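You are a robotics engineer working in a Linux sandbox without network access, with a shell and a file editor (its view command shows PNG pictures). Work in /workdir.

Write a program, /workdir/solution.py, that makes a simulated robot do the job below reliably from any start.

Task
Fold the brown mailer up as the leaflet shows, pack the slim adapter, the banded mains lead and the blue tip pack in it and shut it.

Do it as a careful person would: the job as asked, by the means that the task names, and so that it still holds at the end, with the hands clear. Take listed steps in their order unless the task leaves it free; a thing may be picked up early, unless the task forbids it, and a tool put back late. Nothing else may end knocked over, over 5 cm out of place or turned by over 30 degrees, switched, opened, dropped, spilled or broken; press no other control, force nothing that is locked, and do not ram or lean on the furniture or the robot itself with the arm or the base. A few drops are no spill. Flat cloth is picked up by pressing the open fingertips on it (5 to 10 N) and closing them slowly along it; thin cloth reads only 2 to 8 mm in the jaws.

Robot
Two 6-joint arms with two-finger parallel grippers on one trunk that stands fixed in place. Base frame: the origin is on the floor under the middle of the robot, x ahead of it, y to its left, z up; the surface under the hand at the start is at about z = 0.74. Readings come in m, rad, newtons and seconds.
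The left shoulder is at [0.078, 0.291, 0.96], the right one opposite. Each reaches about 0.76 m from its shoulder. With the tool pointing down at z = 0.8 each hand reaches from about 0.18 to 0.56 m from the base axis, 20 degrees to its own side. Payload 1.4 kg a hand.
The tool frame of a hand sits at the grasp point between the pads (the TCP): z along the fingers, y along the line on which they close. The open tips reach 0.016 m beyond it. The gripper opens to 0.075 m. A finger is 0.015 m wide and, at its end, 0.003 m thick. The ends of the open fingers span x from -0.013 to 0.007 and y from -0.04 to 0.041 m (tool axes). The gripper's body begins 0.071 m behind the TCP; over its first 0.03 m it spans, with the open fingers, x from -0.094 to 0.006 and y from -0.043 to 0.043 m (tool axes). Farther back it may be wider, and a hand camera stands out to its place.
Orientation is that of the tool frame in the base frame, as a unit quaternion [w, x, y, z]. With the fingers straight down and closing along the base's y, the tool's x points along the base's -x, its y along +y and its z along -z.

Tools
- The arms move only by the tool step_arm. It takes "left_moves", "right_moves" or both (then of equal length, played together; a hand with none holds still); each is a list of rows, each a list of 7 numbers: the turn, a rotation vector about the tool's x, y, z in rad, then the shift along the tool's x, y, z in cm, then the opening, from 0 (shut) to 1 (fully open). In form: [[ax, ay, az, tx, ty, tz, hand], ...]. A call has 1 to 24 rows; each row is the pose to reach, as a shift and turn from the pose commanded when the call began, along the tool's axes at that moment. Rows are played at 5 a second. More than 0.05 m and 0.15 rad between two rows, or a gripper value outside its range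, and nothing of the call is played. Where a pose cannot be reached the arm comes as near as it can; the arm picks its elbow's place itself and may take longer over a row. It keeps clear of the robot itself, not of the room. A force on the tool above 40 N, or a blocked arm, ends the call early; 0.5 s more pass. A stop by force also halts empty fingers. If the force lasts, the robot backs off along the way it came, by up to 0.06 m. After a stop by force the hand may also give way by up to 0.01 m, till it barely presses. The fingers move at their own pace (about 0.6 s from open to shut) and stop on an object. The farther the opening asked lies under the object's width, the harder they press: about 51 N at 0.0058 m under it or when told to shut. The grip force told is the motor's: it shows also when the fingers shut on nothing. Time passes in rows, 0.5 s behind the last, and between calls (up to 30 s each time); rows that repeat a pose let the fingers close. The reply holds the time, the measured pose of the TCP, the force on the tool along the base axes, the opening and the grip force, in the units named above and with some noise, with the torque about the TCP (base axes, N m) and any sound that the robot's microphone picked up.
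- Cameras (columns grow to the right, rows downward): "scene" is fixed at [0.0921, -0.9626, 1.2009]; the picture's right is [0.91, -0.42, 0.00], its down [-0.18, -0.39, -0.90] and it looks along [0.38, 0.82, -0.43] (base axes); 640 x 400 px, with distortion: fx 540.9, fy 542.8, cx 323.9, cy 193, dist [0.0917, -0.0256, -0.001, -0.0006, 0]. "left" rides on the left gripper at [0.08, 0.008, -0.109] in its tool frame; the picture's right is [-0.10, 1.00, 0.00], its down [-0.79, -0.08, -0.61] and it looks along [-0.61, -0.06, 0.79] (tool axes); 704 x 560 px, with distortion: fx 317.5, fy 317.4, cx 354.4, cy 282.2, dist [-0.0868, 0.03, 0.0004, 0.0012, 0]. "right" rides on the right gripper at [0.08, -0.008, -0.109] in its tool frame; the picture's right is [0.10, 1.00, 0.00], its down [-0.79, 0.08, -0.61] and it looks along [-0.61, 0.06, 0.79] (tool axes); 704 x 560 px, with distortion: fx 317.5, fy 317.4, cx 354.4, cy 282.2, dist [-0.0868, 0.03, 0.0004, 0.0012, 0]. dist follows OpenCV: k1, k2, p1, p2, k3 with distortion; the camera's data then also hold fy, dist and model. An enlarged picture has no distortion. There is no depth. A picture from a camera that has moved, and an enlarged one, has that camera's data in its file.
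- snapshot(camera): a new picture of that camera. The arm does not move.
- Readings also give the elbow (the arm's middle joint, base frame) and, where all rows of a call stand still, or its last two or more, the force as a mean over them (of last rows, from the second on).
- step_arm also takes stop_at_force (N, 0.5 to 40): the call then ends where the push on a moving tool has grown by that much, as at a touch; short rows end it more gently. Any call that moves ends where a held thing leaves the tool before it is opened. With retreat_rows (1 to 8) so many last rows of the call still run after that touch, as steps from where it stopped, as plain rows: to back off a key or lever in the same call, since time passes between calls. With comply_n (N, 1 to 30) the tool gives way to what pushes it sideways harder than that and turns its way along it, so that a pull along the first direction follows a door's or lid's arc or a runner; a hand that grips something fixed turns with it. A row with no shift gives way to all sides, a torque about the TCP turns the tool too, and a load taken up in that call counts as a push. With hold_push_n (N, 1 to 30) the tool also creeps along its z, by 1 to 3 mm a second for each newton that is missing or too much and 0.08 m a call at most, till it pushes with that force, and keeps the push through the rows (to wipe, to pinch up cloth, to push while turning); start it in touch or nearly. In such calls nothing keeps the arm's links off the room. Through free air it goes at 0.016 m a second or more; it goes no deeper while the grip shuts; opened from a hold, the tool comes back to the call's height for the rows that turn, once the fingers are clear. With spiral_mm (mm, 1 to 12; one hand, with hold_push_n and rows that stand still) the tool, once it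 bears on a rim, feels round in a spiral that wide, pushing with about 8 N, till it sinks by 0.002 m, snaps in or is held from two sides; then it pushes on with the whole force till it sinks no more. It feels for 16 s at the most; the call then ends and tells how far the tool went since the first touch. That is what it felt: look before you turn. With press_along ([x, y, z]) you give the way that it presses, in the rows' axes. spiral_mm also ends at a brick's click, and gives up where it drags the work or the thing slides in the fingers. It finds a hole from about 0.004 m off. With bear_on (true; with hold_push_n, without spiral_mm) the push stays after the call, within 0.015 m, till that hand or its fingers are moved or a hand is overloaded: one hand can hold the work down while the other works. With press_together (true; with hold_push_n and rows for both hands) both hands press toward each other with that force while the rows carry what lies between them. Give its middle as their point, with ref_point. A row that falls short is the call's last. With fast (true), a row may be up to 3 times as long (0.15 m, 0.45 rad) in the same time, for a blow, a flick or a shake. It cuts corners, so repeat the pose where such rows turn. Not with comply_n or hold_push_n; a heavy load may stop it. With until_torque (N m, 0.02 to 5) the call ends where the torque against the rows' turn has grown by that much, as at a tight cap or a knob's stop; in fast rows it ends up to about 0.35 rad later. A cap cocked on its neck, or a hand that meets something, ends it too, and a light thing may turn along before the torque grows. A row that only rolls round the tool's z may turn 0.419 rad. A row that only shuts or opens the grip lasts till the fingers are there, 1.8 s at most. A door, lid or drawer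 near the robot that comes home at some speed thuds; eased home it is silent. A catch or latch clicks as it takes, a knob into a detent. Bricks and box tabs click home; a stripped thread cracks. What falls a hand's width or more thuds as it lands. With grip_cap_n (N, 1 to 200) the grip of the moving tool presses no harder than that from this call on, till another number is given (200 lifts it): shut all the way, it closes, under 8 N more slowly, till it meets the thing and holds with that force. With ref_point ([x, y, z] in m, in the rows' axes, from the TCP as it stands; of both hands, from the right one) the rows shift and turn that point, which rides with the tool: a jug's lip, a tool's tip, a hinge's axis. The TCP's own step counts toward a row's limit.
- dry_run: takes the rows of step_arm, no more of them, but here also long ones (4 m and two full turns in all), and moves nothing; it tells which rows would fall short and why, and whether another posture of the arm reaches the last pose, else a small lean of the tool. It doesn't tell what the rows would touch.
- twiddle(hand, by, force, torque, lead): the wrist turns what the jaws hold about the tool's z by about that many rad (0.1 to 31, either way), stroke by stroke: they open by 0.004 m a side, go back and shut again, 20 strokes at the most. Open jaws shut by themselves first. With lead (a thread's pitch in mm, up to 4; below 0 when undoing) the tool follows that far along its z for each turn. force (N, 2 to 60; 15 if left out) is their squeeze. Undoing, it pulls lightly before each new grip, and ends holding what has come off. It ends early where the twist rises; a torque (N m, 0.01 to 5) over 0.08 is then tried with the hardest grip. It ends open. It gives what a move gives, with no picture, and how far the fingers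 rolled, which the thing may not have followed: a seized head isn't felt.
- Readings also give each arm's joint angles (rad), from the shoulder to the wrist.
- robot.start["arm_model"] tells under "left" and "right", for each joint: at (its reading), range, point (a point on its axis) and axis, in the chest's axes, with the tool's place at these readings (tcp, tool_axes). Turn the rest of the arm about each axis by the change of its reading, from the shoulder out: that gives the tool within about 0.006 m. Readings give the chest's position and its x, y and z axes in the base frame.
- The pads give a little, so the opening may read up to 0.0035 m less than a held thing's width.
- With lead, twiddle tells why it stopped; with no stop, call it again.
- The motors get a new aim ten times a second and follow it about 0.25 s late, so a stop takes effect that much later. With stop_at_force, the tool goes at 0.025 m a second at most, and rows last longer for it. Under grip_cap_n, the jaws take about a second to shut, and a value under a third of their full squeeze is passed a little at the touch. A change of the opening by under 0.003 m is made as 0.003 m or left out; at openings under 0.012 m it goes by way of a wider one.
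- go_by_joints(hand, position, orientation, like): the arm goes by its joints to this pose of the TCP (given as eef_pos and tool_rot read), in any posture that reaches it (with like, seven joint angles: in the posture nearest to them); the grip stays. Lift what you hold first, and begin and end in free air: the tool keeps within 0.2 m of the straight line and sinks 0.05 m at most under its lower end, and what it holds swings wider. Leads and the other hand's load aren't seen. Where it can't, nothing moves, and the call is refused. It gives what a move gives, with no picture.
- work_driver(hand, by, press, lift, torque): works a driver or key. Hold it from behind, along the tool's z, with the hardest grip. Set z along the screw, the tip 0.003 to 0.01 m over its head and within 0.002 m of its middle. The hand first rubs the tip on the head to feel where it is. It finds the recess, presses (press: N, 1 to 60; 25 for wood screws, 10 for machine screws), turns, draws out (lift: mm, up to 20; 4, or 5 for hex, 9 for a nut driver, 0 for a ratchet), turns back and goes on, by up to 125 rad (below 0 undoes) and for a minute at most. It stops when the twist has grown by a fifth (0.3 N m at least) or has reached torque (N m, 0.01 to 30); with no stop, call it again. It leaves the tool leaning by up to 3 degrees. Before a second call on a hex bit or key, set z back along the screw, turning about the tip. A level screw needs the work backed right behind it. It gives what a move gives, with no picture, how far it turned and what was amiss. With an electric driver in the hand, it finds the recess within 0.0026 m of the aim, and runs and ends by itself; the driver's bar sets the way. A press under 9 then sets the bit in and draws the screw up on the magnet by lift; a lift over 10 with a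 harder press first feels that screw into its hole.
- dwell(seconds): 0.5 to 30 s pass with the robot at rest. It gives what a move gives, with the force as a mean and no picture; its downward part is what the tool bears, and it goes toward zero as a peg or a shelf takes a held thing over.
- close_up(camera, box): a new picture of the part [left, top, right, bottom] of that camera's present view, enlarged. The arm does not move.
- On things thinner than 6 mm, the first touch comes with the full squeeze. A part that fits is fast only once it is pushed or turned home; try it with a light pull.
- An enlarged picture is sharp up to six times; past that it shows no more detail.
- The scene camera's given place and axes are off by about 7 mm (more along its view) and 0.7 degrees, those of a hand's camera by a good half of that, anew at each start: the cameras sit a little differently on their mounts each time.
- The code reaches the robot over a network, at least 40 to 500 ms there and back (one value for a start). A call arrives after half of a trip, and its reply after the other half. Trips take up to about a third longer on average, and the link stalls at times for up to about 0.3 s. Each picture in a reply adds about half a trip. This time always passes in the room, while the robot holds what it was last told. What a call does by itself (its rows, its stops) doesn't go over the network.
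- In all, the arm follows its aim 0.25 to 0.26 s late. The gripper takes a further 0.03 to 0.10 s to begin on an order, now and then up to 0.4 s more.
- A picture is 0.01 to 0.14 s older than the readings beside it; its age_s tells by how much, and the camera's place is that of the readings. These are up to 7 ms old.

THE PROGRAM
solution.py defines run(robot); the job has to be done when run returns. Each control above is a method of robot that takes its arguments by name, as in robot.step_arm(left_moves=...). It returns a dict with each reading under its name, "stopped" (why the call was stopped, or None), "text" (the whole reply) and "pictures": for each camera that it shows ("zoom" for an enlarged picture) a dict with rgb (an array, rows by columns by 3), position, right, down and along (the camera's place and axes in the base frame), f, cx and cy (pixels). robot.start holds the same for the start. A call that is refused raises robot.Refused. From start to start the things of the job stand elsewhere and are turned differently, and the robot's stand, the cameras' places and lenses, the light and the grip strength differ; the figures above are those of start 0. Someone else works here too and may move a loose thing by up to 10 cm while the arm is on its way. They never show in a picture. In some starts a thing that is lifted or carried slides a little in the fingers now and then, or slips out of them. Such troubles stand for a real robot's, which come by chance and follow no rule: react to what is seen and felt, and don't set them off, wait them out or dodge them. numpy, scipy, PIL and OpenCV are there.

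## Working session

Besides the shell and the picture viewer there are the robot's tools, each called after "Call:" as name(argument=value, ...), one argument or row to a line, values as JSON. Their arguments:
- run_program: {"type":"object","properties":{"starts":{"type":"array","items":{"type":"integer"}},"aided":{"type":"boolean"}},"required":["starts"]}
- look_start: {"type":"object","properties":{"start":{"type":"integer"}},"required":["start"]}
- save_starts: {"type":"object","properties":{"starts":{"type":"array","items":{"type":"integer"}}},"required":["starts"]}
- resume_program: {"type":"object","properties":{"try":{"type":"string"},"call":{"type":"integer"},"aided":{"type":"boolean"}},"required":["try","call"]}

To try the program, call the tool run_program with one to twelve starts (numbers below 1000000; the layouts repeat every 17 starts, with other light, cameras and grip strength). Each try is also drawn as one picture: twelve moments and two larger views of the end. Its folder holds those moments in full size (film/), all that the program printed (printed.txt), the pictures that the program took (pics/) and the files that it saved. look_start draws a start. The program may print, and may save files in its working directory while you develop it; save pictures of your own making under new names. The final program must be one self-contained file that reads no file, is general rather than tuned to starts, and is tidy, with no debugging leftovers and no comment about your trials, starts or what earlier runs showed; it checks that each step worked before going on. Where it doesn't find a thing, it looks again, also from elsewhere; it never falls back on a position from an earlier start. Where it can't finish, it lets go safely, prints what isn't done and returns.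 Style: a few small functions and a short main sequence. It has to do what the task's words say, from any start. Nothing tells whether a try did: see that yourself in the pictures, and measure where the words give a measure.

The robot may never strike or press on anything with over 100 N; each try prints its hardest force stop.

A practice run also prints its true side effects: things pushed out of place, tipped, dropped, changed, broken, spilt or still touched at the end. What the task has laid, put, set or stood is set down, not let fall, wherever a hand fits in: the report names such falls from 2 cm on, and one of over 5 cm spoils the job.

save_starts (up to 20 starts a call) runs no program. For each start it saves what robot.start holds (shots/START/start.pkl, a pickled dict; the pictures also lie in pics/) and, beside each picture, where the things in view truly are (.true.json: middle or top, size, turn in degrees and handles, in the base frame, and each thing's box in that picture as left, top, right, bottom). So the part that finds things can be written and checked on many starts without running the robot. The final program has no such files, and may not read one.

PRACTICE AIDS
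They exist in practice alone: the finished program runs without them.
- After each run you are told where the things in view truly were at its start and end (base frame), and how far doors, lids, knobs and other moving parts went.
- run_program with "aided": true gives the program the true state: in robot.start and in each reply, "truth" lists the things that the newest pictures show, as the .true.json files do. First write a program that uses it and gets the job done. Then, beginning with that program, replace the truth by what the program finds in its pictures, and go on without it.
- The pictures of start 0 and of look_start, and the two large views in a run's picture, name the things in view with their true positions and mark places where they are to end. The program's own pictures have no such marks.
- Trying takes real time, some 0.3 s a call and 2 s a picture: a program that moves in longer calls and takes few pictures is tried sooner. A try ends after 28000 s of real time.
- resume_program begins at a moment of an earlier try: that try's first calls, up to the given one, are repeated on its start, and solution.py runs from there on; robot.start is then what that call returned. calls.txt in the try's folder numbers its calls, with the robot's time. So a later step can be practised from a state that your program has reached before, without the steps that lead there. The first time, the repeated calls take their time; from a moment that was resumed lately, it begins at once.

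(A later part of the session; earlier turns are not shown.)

View /workdir/pics/a.png

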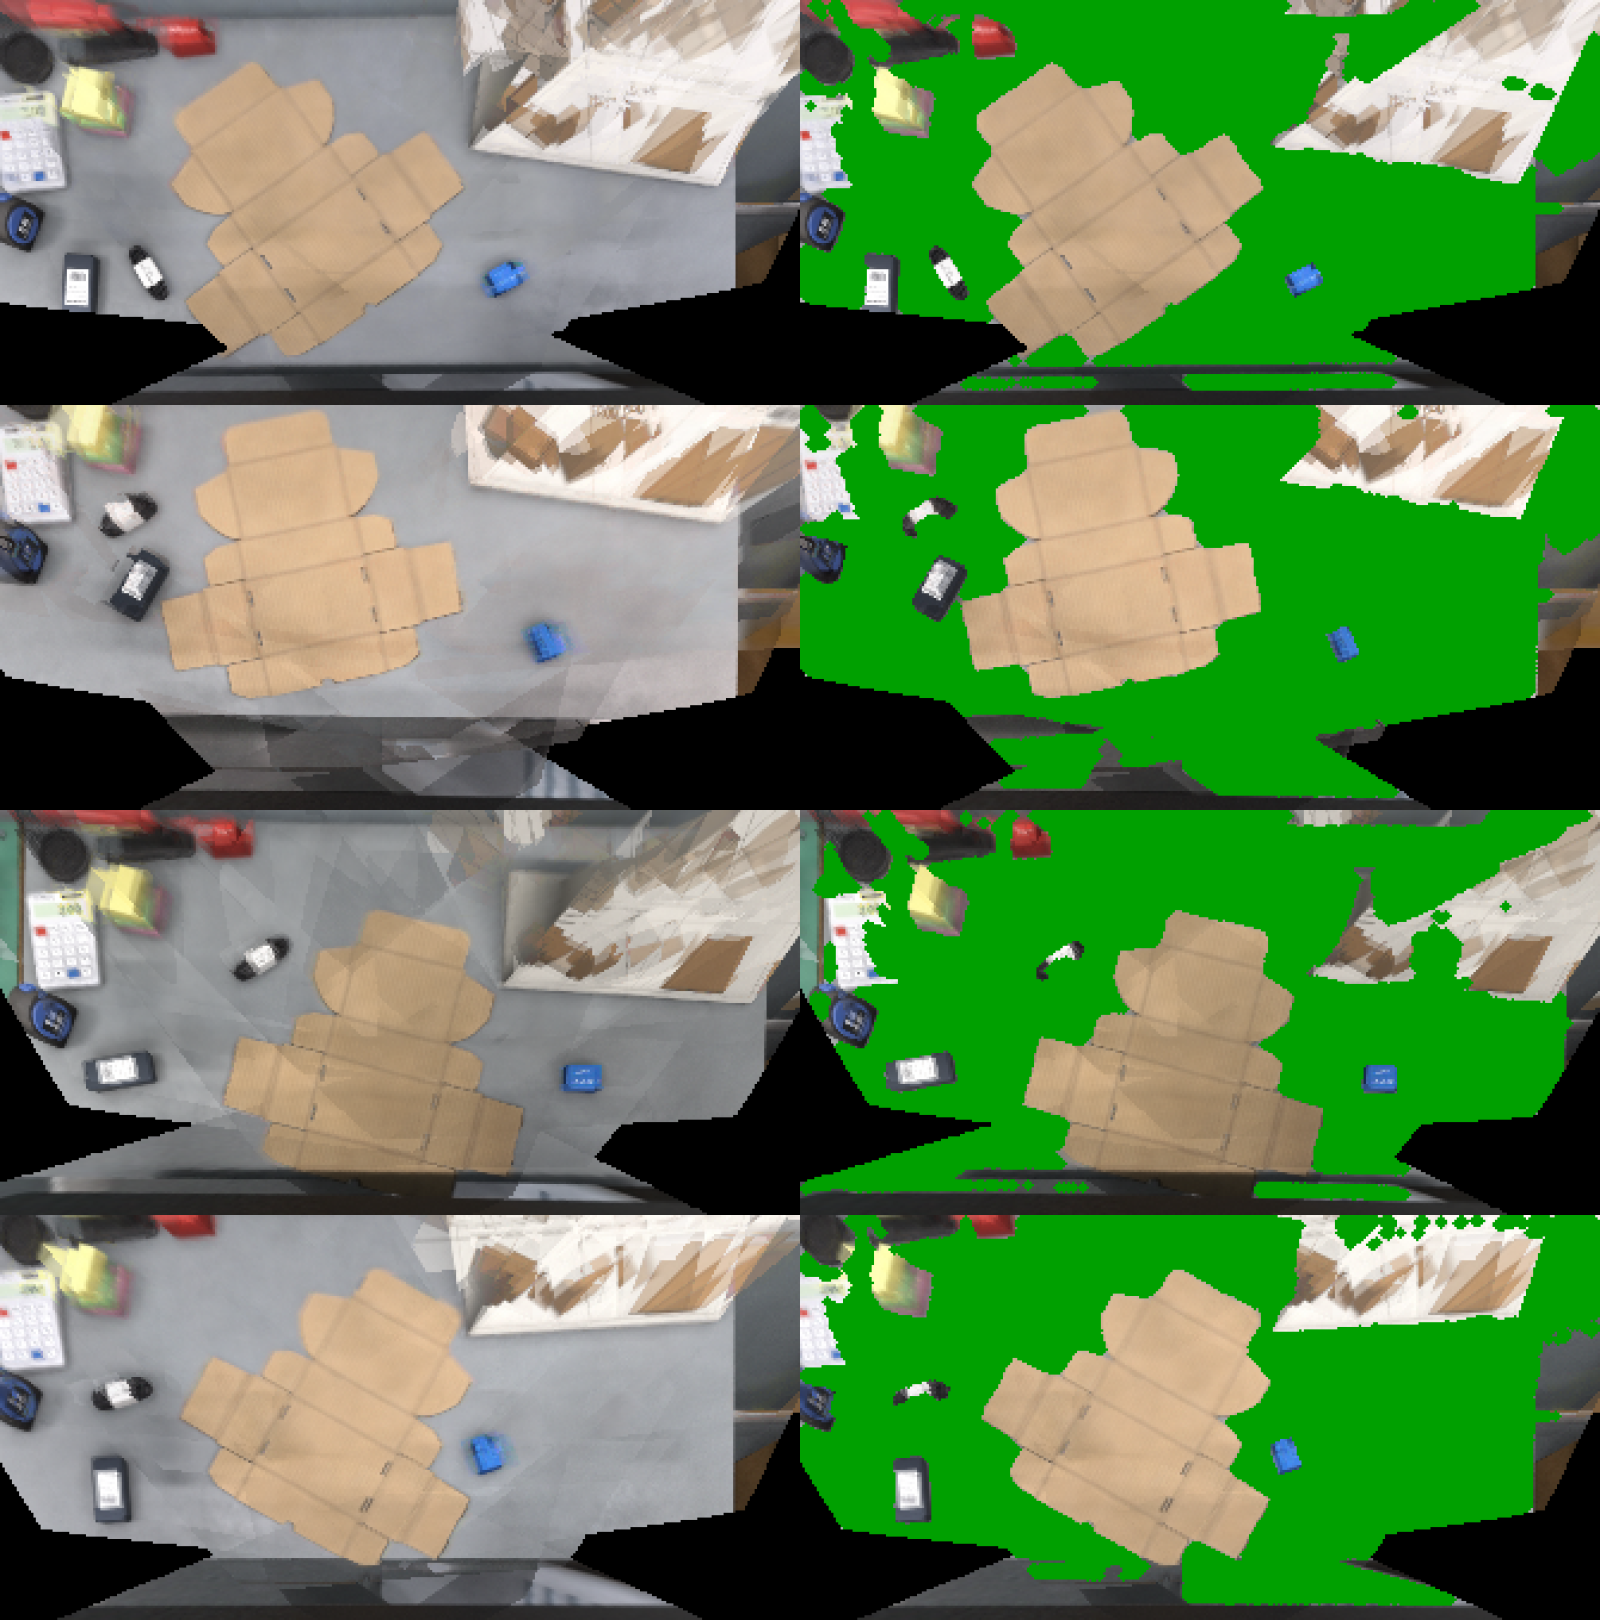

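```bash
cd /workdir; ls; wc -l src/*; cat src/a_base.py src/b_arm.py
```

```text
dev
pics
runs
shots
solution.py
src
start0
   80 src/a_base.py
  237 src/b_arm.py
   53 src/c_card.py
  260 src/d_vision.py
  235 src/e_fold.py
   99 src/g_lid.py
   20 src/z_cell.py
  984 total
"""Fold a roll-end mailer from its flat blank, pack three things in it and shut it.

Lengths are in mm and forces in N; angles are in degrees, but joint angles in rad.
The mailer's frame lies on the table under the middle of its floor: x to the right, y toward
the lid, z up. Every step is written for the right hand; the left one plays its mirror image.
"""
from collections import namedtuple

import cv2
import numpy as np
from numpy.linalg import inv, norm
from scipy import ndimage
from scipy.optimize import least_squares
from scipy.spatial.transform import Rotation

TABLE = 740.
X, Y, Z = np.eye(3)


class Trouble(Exception):
    """A step did not work out."""


# ---------------------------------------------------------------- frames

def spin(vector):
    """The rotation matrix of a rotation vector in rad."""
    return cv2.Rodrigues(np.asarray(vector, float))[0]


def turn(axis, degrees):
    return spin(np.radians(degrees) * np.asarray(axis, float))


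def unspin(rotation):
    return Rotation.from_matrix(rotation).as_rotvec()


def frame(place=(0, 0, 0), rotation=np.eye(3)):
    pose = np.eye(4)
    pose[:3, :3], pose[:3, 3] = rotation, place
    return pose


def nudge(six):
    """The frame of a shift and a rotation vector."""
    return frame(six[:3], spin(six[3:6]))


def on_table(x, y, yaw):
    return frame((x, y, TABLE), turn(Z, yaw))


def heading(pose):
    return np.degrees(np.arctan2(pose[1, 0], pose[0, 0]))


def carry(pose, points):
    return np.asarray(points, float) @ pose[:3, :3].T + pose[:3, 3]


def between(a, b, share):
    rotation = a[:3, :3] @ spin(share * unspin(a[:3, :3].T @ b[:3, :3]))
    return frame(a[:3, 3] + share * (b[:3, 3] - a[:3, 3]), rotation)


def strides(a, b, shift, degrees):
    """How many steps of at most this size lead from one pose to the other."""
    step = inv(a) @ b
    return int(np.ceil(max(norm(step[:3, 3]) / shift, np.degrees(norm(unspin(step[:3, :3]))) / degrees)))


def polar(degrees, radius=1.):
    return radius * np.array([np.cos(np.radians(degrees)), np.sin(np.radians(degrees))])


def aim(camera, inward=0, back=0):
    """A tool that points down with its camera at this azimuth, then leans in and away from the robot."""
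    return spin(np.radians([back, inward, 0])) @ turn(Z, camera) @ np.diag([1., -1, -1])


# ---------------------------------------------------------------- arms

LOW = np.array([-2.58, -1.535, .035, -1.535, .035, -2.059])
HIGH = np.array([3.01, 2.059, 3.054, 1.535, 3.106, 2.059])
STIFFNESS = np.array([80, 80, 80, 10, 10, 10]) * 1000.       # N mm per rad
FRICTION = np.array([.0073, .0078, .008, .02, .02, .015])    # rad by which an unloaded joint trails
LOAD_FRICTION = np.array([0, 2.3, 2.3, 6, 0, 0]) * 1e-6      # rad more per N mm
SAG = np.array([0, -.0025, -.0045, 0, 0, 0])
BACKLASH = np.array([.0022, 0, 0, 0, .0023, 0])              # rad by which a link trails its motor
FLEX = .11 / STIFFNESS                                       # rad per N mm that the readings don't show
MASSES = ((1, (0, 0, 132), 1.2), (2, (130, 0, 60), 1.), (3, (40, 0, -50), .4), (6, (-30, 0, -124), .9))
TIP = frame((0, 0, 14))      # the fingertips, from the TCP; all poses below are theirs
WRIST = np.array([-44, 0, -180.3])
DOWN = np.diag([-1., 1, -1])
OPEN = 75.
FINGER = OPEN / 2
BRISK, STEADY = (35, 8), (20, 5.7)   # mm and degrees a row


def links(side, q):
    """The frames of the six joints and of the fingertips."""
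    square = np.pi / 2
    steps = [((60, 300 * side, 960), -side * q[0] * Z), ((20, 0, 0), q[1] * Y), ((0, 0, 264), (q[2] - square) * Y),
             ((245, 0, 60), (q[3] - square) * Y), ((0, 0, -74), side * (q[4] - square) * X),
             ((0, 0, 0), side * q[5] * Z), (WRIST, np.pi * Y)]
    chain = [np.eye(4)]
    for place, vector in steps:
        chain.append(chain[-1] @ frame(place, spin(vector)))
    return chain[1:]


def joints_for(side, pose):
    """The joint angles of a fingertip pose, or None if it is too far away."""
    wrist = carry(pose, WRIST) - (60, 300 * side, 960)
    swing = np.arctan2(wrist[1], wrist[0])
    wrist, tool = spin(-swing * Z) @ wrist, spin(-swing * Z) @ pose[:3, :3]
    roll, pitch = np.arcsin(np.clip(tool[1, 2], -1, 1)), np.arctan2(-tool[0, 2], -tool[2, 2])
    out, up = wrist[0] - 20 + 74 * np.sin(pitch), wrist[2] + 74 * np.cos(pitch)
    upper, fore = 264, np.hypot(245, 60)
    cosine = (out ** 2 + up ** 2 - upper ** 2 - fore ** 2) / (2 * upper * fore)
    if abs(cosine) > 1:
        return None
    bend = np.arccos(cosine)
    shoulder = np.arctan2(out, up) - np.arctan2(fore * np.sin(bend), upper + fore * cosine)
    elbow = bend + np.arctan2(60, 245)
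    rest = (spin(pitch * Y) @ spin(roll * X)).T @ tool @ DOWN
    return np.array([-side * swing, shoulder, elbow, pitch + np.pi - shoulder - elbow,
                     np.pi / 2 + side * roll, side * np.arctan2(rest[1, 0], rest[0, 0])])


def jacobian(side, q):
    chain = links(side, q)
    axes = (-side * Z, Y, Y, Y, side * X, side * Z)
    axes = [link[:3, :3] @ axis for link, axis in zip(chain, axes)]
    return np.array([[*np.cross(axis, chain[6][:3, 3] - link[:3, 3]), *axis] for axis, link in zip(axes, chain)]).T


def gravity_load(side, q):
    chain, load = links(side, q), np.zeros(6)
    for link, middle, mass in MASSES:
        for j in range(1, min(link, 3) + 1):
            load[j] += np.cross(carry(chain[link], middle) - chain[j][:3, 3], 9.81 * mass * Z) @ chain[j][:3, 1]
    return load


Leg = namedtuple('Leg', 'hand poses grip push relax')
Order = namedtuple('Order', 'told goal travel push')


class Hand:
    """One arm: where it truly is, where it is meant to be, and what it is told so that it gets there."""

    def __init__(self, cell, name):
        self.cell, self.name = cell, name
        self.side = 1 if name == 'left' else -1
        self.errors = np.zeros(18)       # of the shoulder's place, the joints' zeros and the camera's mount
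        shot = cell.reply['pictures'][name]
        axes = Rotation.from_matrix(np.array([shot['right'], shot['down'], shot['along']]).T).as_matrix()
        self.given_mount = inv(self.reading()) @ frame(1000 * np.array(shot['position']), axes)
        self.opening = OPEN
        self.order, self.adrift = None, True
        self.take_stock()

    @property
    def other(self):
        return self.cell.right if self is self.cell.left else self.cell.left

    @property
    def width(self):
        return 1000 * self.cell.reply[self.name + '_gripper_width']

    def reading(self):
        w, x, y, z = self.cell.reply[self.name + '_tool_rot']
        place = 1000 * np.array(self.cell.reply[self.name + '_eef_pos'])
        return frame(place, Rotation.from_quat([x, y, z, w]).as_matrix()) @ TIP

    def joints(self):
        """The links' angles, but for the errors of their zeros."""
        q = joints_for(self.side, self.reading())
        return q - FLEX * gravity_load(self.side, q) - BACKLASH * self.order.travel

    def take_stock(self):
        """Go on from where the arm stands; what it was last told is then known only roughly."""
        self.order, self.adrift = Order(self.reading(), None, np.zeros(6), np.zeros(6)), True
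        self.order = self.order._replace(goal=self.joints())

    def anchor(self):
        """In free air: give the present order as an absolute pose, so that relative rows start from a known one."""
        if self.adrift:
            tcp = self.order.told @ inv(TIP)
            self.cell.call('go_by_joints', hand=self.name, position=(tcp[:3, 3] / 1000).tolist(),
                           orientation=np.roll(Rotation.from_matrix(tcp[:3, :3]).as_quat(), 1).tolist(),
                           like=self.cell.reply[self.name + '_joint angles'])
            self.adrift = False

    def stand(self, errors):
        shoulder = frame((60, 300 * self.side, 960))
        return shoulder @ nudge(errors) @ inv(shoulder)

    def pose(self, q=None, errors=None):
        """The true fingertip pose at these joint angles."""
        q, errors = self.joints() if q is None else q, self.errors if errors is None else errors
        return self.stand(errors) @ links(self.side, q + errors[6:12])[6]

    def mount(self, errors=None):
        """The camera's true pose in the fingertips' frame."""
        return self.given_mount @ nudge((self.errors if errors is None else errors)[12:])

    def goal(self):
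        return self.pose(self.order.goal)

    def slack(self, pose):
        """How far the joints stay from their limits at this pose."""
        q = joints_for(self.side, inv(self.stand(self.errors)) @ pose)
        if q is None:
            return -np.inf
        q = q - self.errors[6:12]
        return min((q - LOW).min(), (HIGH - q).min(), q[2] - .3)

    def solve(self, pose):
        """The joint angles for a true pose; at a joint's limit the tool's lean gives way."""
        pose, zero = inv(self.stand(self.errors)) @ pose, self.errors[6:12]
        q = joints_for(self.side, pose)
        if q is None:
            raise Trouble(f'a place is out of the {self.name} hand\'s reach')
        low, high, weight = LOW + zero + .06, HIGH + zero - .06, np.array([1, 1, 1, 30, 30, 30])
        for _ in range(6 if (q < low).any() or (q > high).any() else 0):
            q = np.clip(q, low, high)
            free, now = (q > low) & (q < high), links(self.side, q)[6]
            miss = np.r_[(pose - now)[:3, 3], unspin(pose[:3, :3] @ now[:3, :3].T)]
            rates = jacobian(self.side, q)[:, free]
            q[free] += np.linalg.lstsq(rates * weight[:, None], weight * miss, rcond=None)[0]
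        return q - zero

    def lead(self, q, travel, push):
        """The order that makes the soft joints come to rest at q, pushing with this force and torque."""
        flip, axes = np.array([-self.side, 1, 1]), self.cell.mailer.pose[:3, :3]
        torque = jacobian(self.side, q).T @ np.r_[axes @ (flip * push[:3]), axes @ (-self.side * flip * push[3:])]
        weight = gravity_load(self.side, q)
        trail = FRICTION + BACKLASH + LOAD_FRICTION * np.abs(weight + torque)
        told = q + SAG + FLEX * weight + trail * travel + torque / STIFFNESS
        return Order(links(self.side, np.clip(told, LOW, HIGH))[6], q, travel, push)

    def at(self, x, y, z, tool, finger=0, within=None):
        """The pose that puts the point `finger` along the jaws at this place of the mailer's (mirrored) frame."""
        flip, swap = np.diag([-self.side, 1, 1]), np.diag([1, -self.side, 1])
        local = frame(flip @ (np.array([x, y, z]) - finger * tool[:, 1]), flip @ tool @ swap)
        return (self.cell.mailer.pose if within is None else within) @ local

    def where(self, finger=0):
        return carry(inv(self.cell.mailer.pose) @ self.pose(), (0, -self.side * finger, 0)) * (-self.side, 1, 1)

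    def to(self, *poses, grip=None, push=None, relax=False):
        """This hand's part in a move: poses to pass, the jaws' opening, and the force (and torque) to end with."""
        push = self.order.push if push is None else np.r_[push, np.zeros(5)][:6]
        return Leg(self, poses or (self.goal(),), self.opening if grip is None else grip, push, relax)

    def go(self, *poses, grip=None, push=None, relax=False, **how):
        move(self.to(*poses, grip=grip, push=push, relax=relax), **how)


def stations(legs, pace, least):
    """The hands' poses row by row, in step with each other."""
    rows, last = [], [leg.hand.goal() for leg in legs]
    for i in range(max(len(leg.poses) for leg in legs)):
        ahead = [leg.poses[min(i, len(leg.poses) - 1)] for leg in legs]
        count = max(least, *(strides(a, b, *pace) for a, b in zip(last, ahead)))
        rows += [[between(a, b, (k + 1) / count) for a, b in zip(last, ahead)] for k in range(count)]
        last = ahead
    return rows


def orders(legs, rows):
    """What the hands are told row by row, with more rows where an order would jump."""
    told, last = [], [leg.hand.order for leg in legs]
    for i, poses in enumerate(rows):
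        share, ahead = (i + 1) / len(rows), []
        for leg, pose, before in zip(legs, poses, last):
            hand, q = leg.hand, leg.hand.solve(pose)
            travel = np.clip(before.travel + (q - before.goal) / .003, -1, 1)
            ahead.append(hand.lead(q, hand.order.travel * (1 - share) if leg.relax else travel,
                                   hand.order.push + share * (leg.push - hand.order.push)))
        count = max(1, *(strides(a.told, b.told, 46, 8.3) for a, b in zip(last, ahead)))
        told += [[b._replace(told=between(a.told, b.told, (k + 1) / count)) for a, b in zip(last, ahead)]
                 for k in range(count)]
        last = ahead
    return told


def row_of(hand, told, opening):
    step = TIP @ inv(hand.order.told) @ told @ inv(TIP)
    return [*unspin(step[:3, :3]).tolist(), *(step[:3, 3] / 10).tolist(), float(opening / OPEN)]


def move(*legs, pace=STEADY, hold=1, least=1, ramp=False, squeeze=None):
    """Play the legs together. `hold` rows wait at the end; with `ramp` the jaws move in step with the way."""
    cell = legs[0].hand.cell
    pace = (pace, STEADY[1]) if np.isscalar(pace) else pace
    told = orders(legs, stations(legs, pace, least))
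    shares = [(i + 1) / len(told) if ramp else 1 for i in range(len(told))] + [1] * hold
    openings = [[leg.hand.opening + share * (leg.grip - leg.hand.opening) for leg in legs] for share in shares]
    told += told[-1:] * hold
    for first in range(0, len(told), 24):
        part = list(zip(told, openings))[first:first + 24]
        rows = {leg.hand.name + '_moves': [row_of(leg.hand, row[i].told, jaws[i]) for row, jaws in part]
                for i, leg in enumerate(legs)}
        reply = cell.call('step_arm', **rows, **({'grip_cap_n': squeeze} if squeeze else {}))
        for leg, order, opening in zip(legs, *part[-1]):
            leg.hand.order, leg.hand.opening = order, opening
        if reply['stopped'] or 'out of reach' in reply['text']:
            for leg in legs:
                leg.hand.take_stock()
            if 'held thing' not in (reply['stopped'] or ''):
                raise Trouble(reply['stopped'] or 'an arm fell short')
            return move(*(leg._replace(poses=leg.poses[-1:]) for leg in legs), pace=pace, hold=hold)
```

```bash
cd /workdir; cat src/c_card.py src/d_vision.py
```

```text
# ---------------------------------------------------------------- the mailer

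CARD = 3.
Panel = namedtuple('Panel', 'parent hinge axis corners')
EAR = [(100, 67.5), (156, 67.5), (160, 71), (160, 114), (135, 127.5), (100, 130)]
HALF_TUCK = [(88, 256), (88, 297), (85, 309), (78, 316), (67, 318.5)]


def mirrored(corners):
    return [(-x, y) for x, y in corners[::-1]]


def blank_panels():
    """The blank's panels: each with its parent, its crease and its corners as it lies flat."""
    panels = {'floor': Panel(None, (0, 0), (1, 0), [(-103.2, -64), (103.2, -64), (103.2, 64), (-103.2, 64)]),
              'front': Panel('floor', (0, -64), (-1, 0), [(-100, -132), (100, -132), (100, -64), (-100, -64)]),
              'back': Panel('floor', (0, 64), (1, 0), [(-100, 64), (100, 64), (100, 132), (-100, 132)]),
              'lid': Panel('back', (0, 132), (1, 0), [(-92, 132), (92, 132), (92, 256), (-92, 256)]),
              'tuck': Panel('lid', (0, 256), (1, 0), HALF_TUCK + mirrored(HALF_TUCK))}
    sides = {'front ear': ('front', 100, [(x, -y) for x, y in EAR[::-1]]),
             'back ear': ('back', 100, EAR),
             'outer wall': ('floor', 103.2, [(103.2, -65.5), (171.3, -65.5), (171.3, 65.5), (103.2, 65.5)]),
             'wall top': ('outer wall', 171.3, [(171.3, -61.5), (178.2, -61.3), (178.2, 61.3), (171.3, 61.5)]),
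             'inner wall': ('wall top', 178.2, [(178.2, -61.3), (244.3, -58.5), (244.3, 58.5), (178.2, 61.3)]),
             'wing': ('lid', 92, [(92, 136), (105, 138), (117, 145), (130, 157), (142, 173), (151.5, 188),
                                  (151.5, 229), (92, 250)])}
    for side, sign in ('right', 1), ('left', -1):
        for name, (parent, x, corners) in sides.items():
            panels[f'{side} {name}'] = Panel(parent if parent in panels else f'{side} {parent}', (sign * x, 0),
                                             (0, -sign), corners if sign > 0 else mirrored(corners))
    return panels


PANELS = blank_panels()


def panel_poses(angles):
    """Each panel's pose in the mailer's frame, with the creases at these angles."""
    poses = {None: np.eye(4)}
    for name, panel in PANELS.items():
        hinge = frame((*panel.hinge, CARD / 2))
        poses[name] = poses[panel.parent] @ hinge @ frame(rotation=turn((*panel.axis, 0), angles.get(name, 0))) @ inv(hinge)
    return poses


class Mailer:
    """Where the mailer stands and how far each crease is folded."""

    def __init__(self):
        self.pose = on_table(385, 0, -90)
        self.angles = dict.fromkeys(list(PANELS)[1:], 0.)


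# ---------------------------------------------------------------- pictures

CELL = 4.                                   # mm a cell of the table's map
MAP_X, MAP_Y = np.arange(100, 780, CELL), np.arange(-660, 680, CELL)
FINGER_HULL = [(x, y, z) for z, back, wedge in ((17, 4, -7), (-37, 15, -50), (-60, 24, -97))
               for x in (7, wedge) for y in (0, back)]


class Picture:
    """A hand camera's picture, with the joint readings at which it was taken."""

    def __init__(self, hand, shot):
        self.hand, self.joints, self.width, self.shot = hand, hand.joints(), hand.width, shot
        colour = cv2.GaussianBlur(shot['rgb'].astype(np.float32), (0, 0), .8) + 1
        self.grey = colour.mean(2)
        self.warm = (colour[..., 0] - colour[..., 2]) / (colour[..., 0] + colour[..., 2])
        self.green = colour[..., 1] / self.grey - 1
        self.clear = self.unhidden()

    def camera(self, errors=None):
        return self.hand.pose(self.joints, errors) @ self.hand.mount(errors)

    def project(self, points, camera):
        x, y, depth = np.moveaxis(carry(inv(camera), points), -1, 0)
        x, y = (np.clip(a / np.maximum(depth, 1), -3, 3) for a in (x, y))
        (k1, k2, p1, p2, k3), r2, shot = self.shot['dist'], x * x + y * y, self.shot
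        stretch = 1 + r2 * (k1 + r2 * (k2 + r2 * k3))
        return np.stack([shot['f'] * (x * stretch + 2 * p1 * x * y + p2 * (r2 + 2 * x * x)) + shot['cx'],
                         shot['fy'] * (y * stretch + 2 * p2 * x * y + p1 * (r2 + 2 * y * y)) + shot['cy']], -1)

    def unhidden(self):
        """1 where the hand's own fingers and body are not in the way."""
        clear = np.ones(self.grey.shape, np.uint8)
        for sign in 1, -1:
            hull = self.project((np.array(FINGER_HULL) + self.width / 2 * Y) * (1, sign, 1) - TIP[:3, 3], self.hand.mount())
            cv2.fillConvexPoly(clear, cv2.convexHull(hull.astype(np.int32)), 0)
        clear[int(.7 * len(clear)):] = 0
        return cv2.erode(clear, np.ones((13, 13), np.uint8), borderValue=0).astype(np.float32)

    def from_above(self, image, height, xs=MAP_X, ys=MAP_Y):
        """An image of this camera, laid on a level plane at this height over the table."""
        grid = np.stack(np.broadcast_arrays(xs[:, None], ys, TABLE + height), -1)
        return sample(image, self.project(grid, self.camera()))

    def brownness(self):
        """1 on card and 0 on the grey table, whatever the light."""
        return np.clip((self.warm - .04) / .16, 0, 1) * (np.abs(self.green) < .09)


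def sample(image, pixels):
    return cv2.remap(image, pixels.astype(np.float32), None, cv2.INTER_LINEAR)


def snapshot(hand):
    return Picture(hand, hand.cell.call('snapshot', camera=hand.name)['pictures'][hand.name])


def best_match(evidence, stencil, yaws, xs, ys):
    """Where on a map a stencil fits best, and turned how: its score and its pose."""
    found, step = [], xs[1] - xs[0]
    for yaw in yaws:
        cos, sin = polar(yaw)
        half = len(stencil) // 2
        rotation = np.array([[cos, -sin], [sin, cos]])
        turned = cv2.warpAffine(stencil, np.c_[rotation, half - rotation @ (half, half)], stencil.shape[:2],
                                flags=cv2.WARP_INVERSE_MAP + cv2.INTER_LINEAR)
        score = cv2.filter2D(evidence, -1, turned, borderType=cv2.BORDER_CONSTANT)
        score = score.reshape(len(xs), len(ys), -1).sum(2)
        i, j = np.unravel_index(score.argmax(), score.shape)
        found.append((score[i, j], xs[0] + step * i, ys[0] + step * j, yaw))
    score, *place = max(found)
    return score, on_table(*place)


# ---------------------------------------------------------------- finding the mailer

Sighting = namedtuple('Sighting', 'picture camera weight')   # a camera's pose in the flat blank's frame
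TIP_CORNERS = (6.5, -39, 2), (6.5, 39, 2)
ERROR_SIZES = np.repeat([10, .012, .05, .05, 4, .006], 3)


def rim(panel, spacing=5):
    """Points round a panel, and the directions that lead out of it there."""
    points, outward = [], []
    for a, b in zip(panel.corners, np.roll(panel.corners, -1, 0)):
        count = int(norm(b - a) / spacing) + 1
        points += [(*(a + (b - a) * (k + .5) / count), CARD / 2) for k in range(count)]
        outward += [np.cross((*(b - a) / norm(b - a), 0), Z)] * count
    return np.array(points), np.array(outward)


RIMS = {name: rim(panel) for name, panel in PANELS.items()}
RIM_POINTS, RIM_OUTWARD = (np.vstack(part) for part in zip(*RIMS.values()))
RIM_PANEL = np.repeat(np.arange(len(RIMS)), [len(points) for points, _ in RIMS.values()])


def blank_stencil():
    """The flat blank on the map's grid: 1 inside it and -1 in a belt round it."""
    half = int(360 / CELL)
    inside = np.zeros((2 * half + 1,) * 2, np.float32)
    for panel in PANELS.values():
        cv2.fillPoly(inside, [np.round(np.array(panel.corners)[:, ::-1] / CELL + half).astype(np.int32)], 1)
    return 2 * inside - cv2.dilate(inside, np.ones((17, 17), np.uint8))


def find_blank(pictures):
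    """The flat blank's rough pose."""
    evidence = sum(p.from_above((2 * p.brownness() - 1) * p.clear, CARD) for p in pictures)
    return best_match(np.clip(evidence, -2, 2), blank_stencil(), range(0, 360, 4), MAP_X, MAP_Y)[1]


def folded(points, panels, angles):
    """Where points of the flat blank, on the panels with these numbers, lie in the mailer's frame."""
    poses = panel_poses(angles)
    poses = np.array([poses[name] for name in PANELS])[panels]
    return np.einsum('nij,nj->ni', poses[:, :3, :3], points) + poses[:, :3, 3]


def outline(picture, camera, angles):
    """The rim points that lie on the mailer's outline in a picture: points, panels, pixels and outward directions."""
    def pixels(offset):
        return picture.project(folded(RIM_POINTS + offset, RIM_PANEL, angles), camera)

    middle, faces = pixels(0), (pixels(-CARD / 2 * Z), pixels(CARD / 2 * Z))
    along = pixels(np.cross(Z, RIM_OUTWARD)) - middle
    normal = along[:, ::-1] * (1, -1) / (norm(along, axis=1)[:, None] + 1e-9)
    normal *= np.sign(np.sum(normal * (pixels(RIM_OUTWARD) - middle), 1))[:, None]
    upper = np.sum(normal * (faces[1] - middle), 1)[:, None] > 0
    covered = np.zeros_like(picture.grey)
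    for number in range(len(PANELS)):
        hull = cv2.convexHull(np.vstack([face[RIM_PANEL == number] for face in faces]).astype(np.float32))
        cv2.fillConvexPoly(covered, np.round(hull).astype(np.int32), 1)
    edge = np.where(upper, faces[1], faces[0])
    beyond = edge[:, None] + normal[:, None] * np.array([[2.5], [4]])
    keep = (sample(covered, beyond).max(1) < .3) & (sample(picture.clear, beyond).min(1) > .9)
    points = RIM_POINTS + np.where(upper, 1, -1) * CARD / 2 * Z
    return points[keep], RIM_PANEL[keep], edge[keep], normal[keep]


def edges_seen(picture, camera, angles, reach):
    """The outline's points for which an end of the card is seen within `reach` pixels, with the pixels where it is."""
    points, panels, edge, normal = outline(picture, camera, angles)
    if not len(points):
        return points, panels, edge, normal
    steps = np.arange(-reach - 1.5, reach + 2, .5)
    lines = edge[:, None] + normal[:, None] * steps[:, None]
    brown, clear = sample(picture.brownness(), lines), sample(picture.clear, lines)
    fall = (brown[:, :-6] - brown[:, 6:]) * (clear[:, 3:-3] > .9)
    near = np.abs(np.arange(fall.shape[1]) - fall.argmax(1)[:, None]) <= 4
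    weight = np.clip(fall, 1e-6, 1) ** 2 * near
    seen = edge + normal * (weight @ steps[3:-3] / weight.sum(1))[:, None]
    keep = fall.max(1) > .4
    return points[keep], panels[keep], seen[keep], normal[keep]


def sight_blank(picture, blank, reaches):
    """Fit the camera to the flat blank's outline; None if too little of it is found."""
    camera = inv(blank) @ picture.camera()
    for reach in reaches:
        points, _, seen, normal = edges_seen(picture, camera, {}, reach)

        def misses(x):
            return np.r_[np.sum((picture.project(points, camera @ nudge(x)) - seen) * normal, 1), x[:3] / 50, 5 * x[3:]]

        fit = least_squares(misses, np.zeros(6), loss='cauchy', f_scale=max(.5, reach / 6), x_scale=[10] * 3 + [.03] * 3)
        camera = camera @ nudge(fit.x)
    if np.sum(np.abs(fit.fun) < 1.2) < max(80, .7 * len(outline(picture, camera, {})[0])):
        return None
    scatter = 4 * inv(fit.jac.T @ fit.jac) + np.diag([.4] * 3 + [.0015] * 3) ** 2
    return Sighting(picture, camera, np.linalg.cholesky(inv(scatter)).T)


def fingertips(pictures):
    """The pixels of the two open fingertips, which are dark in all of a hand's pictures."""
    grey, first, tips = np.max([p.grey for p in pictures], 0), pictures[0], []
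    for u, v in first.project(TIP_CORNERS, first.hand.mount()):
        us, vs = np.arange(u - 40, u + 40, .25), np.arange(v - 30, v + 40, .25)
        patch = sample(grey, np.stack(np.meshgrid(us, vs), -1))
        parts, _ = ndimage.label(patch < (np.percentile(patch, 4) + np.percentile(patch, 60)) / 2)
        rows, columns = np.nonzero(parts == np.bincount(parts[-1])[1:].argmax() + 1)
        tips.append((us[columns[rows < rows.min() + 10]].mean(), vs[rows.min()]))
    return np.array(tips)


def calibrate(cell, rounds):
    """Fit the arms' and cameras' errors to rounds of sightings, in each of which the blank lay still.

    Sets the mailer's pose to that of the last round and returns that round's typical misfit, 1 being normal.
    """
    pictures = {hand: [s.picture for sightings in rounds for s in sightings if s.picture.hand is hand]
                for hand in cell.hands}
    if not all(pictures.values()):
        raise Trouble('a hand did not see the blank')
    tips = {hand: fingertips(pictures[hand]) for hand in cell.hands}
    guesses = [sightings[0].picture.camera() @ inv(sightings[0].camera) for sightings in rounds]

    def unpack(x):
        blanks = [on_table(*(guess[:2, 3] + 10 * shift[:2]), heading(guess) + shift[2])
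                  for guess, shift in zip(guesses, x[36:].reshape(-1, 3))]
        return dict(zip(cell.hands, x[:36].reshape(2, 18) * ERROR_SIZES)), blanks

    def misses(x):
        errors, blanks = unpack(x)
        parts = [x[:36]]
        parts += [(pictures[h][0].project(TIP_CORNERS, h.mount(errors[h])) - tips[h]).ravel() / .4 for h in cell.hands]
        for blank, sightings in zip(blanks, rounds):
            for picture, camera, weight in sightings:
                miss = inv(blank @ camera) @ picture.camera(errors[picture.hand])
                parts.append(weight @ np.r_[miss[:3, 3], unspin(miss[:3, :3])])
        return np.concatenate(parts)

    start = np.r_[cell.left.errors / ERROR_SIZES, cell.right.errors / ERROR_SIZES, np.zeros(3 * len(rounds))]
    fit = least_squares(misses, start, loss='soft_l1', f_scale=3, max_nfev=12)
    errors, blanks = unpack(fit.x)
    for hand in cell.hands:
        hand.errors = errors[hand]
    cell.mailer.pose = blanks[-1]
    return np.sqrt(np.mean(fit.fun[-6 * len(rounds[-1]):] ** 2))


def sight_all(pictures, blank, reaches=(40, 25, 15, 8, 4, 3)):
    return list(filter(None, (sight_blank(picture, blank, reaches) for picture in pictures)))


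# ---------------------------------------------------------------- finding the things and free room

Thing = namedtuple('Thing', 'name size patch berth')   # patch: its white part; berth: its place in the mailer
THINGS = (Thing('slim adapter', (104, 48, 26), (52, 32), (-46, 2)),
          Thing('banded mains lead', (100, 32, 18), (36, 28), (54, 2)),
          Thing('blue tip pack', (55, 40, 18), None, (8, -15)))


def table_level(picture):
    """How bright the bare table is in a picture."""
    clear, grey, warm = (picture.from_above(image, 0, np.arange(260, 600, 8.), np.arange(-450, 450, 8.))
                         for image in (picture.clear, picture.grey, picture.warm))
    plain = (clear > .9) & (np.abs(warm + .02) < .09) & (grey > 60)
    return np.median(grey[plain]) if plain.any() else 150.


def bare_table(pictures):
    """The map's cells that some picture shows as bare table."""
    bare = False
    for p in pictures:
        light = p.grey / table_level(p)
        plain = (np.abs(p.warm + .02) < .085) & (np.abs(p.green) < .05) & (light > .55) & (light < 1.27)
        bare |= ndimage.binary_opening(p.from_above(plain * p.clear, 0) > .9, iterations=2)
    return bare


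def thing_evidence(picture, thing, xs, ys):
    """Two maps of a picture, between -1 and 1: of the thing's colour and of white."""
    light = picture.grey / table_level(picture)
    if thing.patch:
        body, white = np.clip((.55 - light) / .1, -1, 1), np.clip((light - 1.05) / .1, -1, 1)
        body[np.abs(picture.warm + .08) > .2] = -1
    else:
        body, white = np.clip((-picture.warm - .25) / .08, -1, 1), np.zeros_like(light)
    return np.dstack([picture.from_above(image * picture.clear, thing.size[2] / 2, xs, ys) for image in (body, white)])
```

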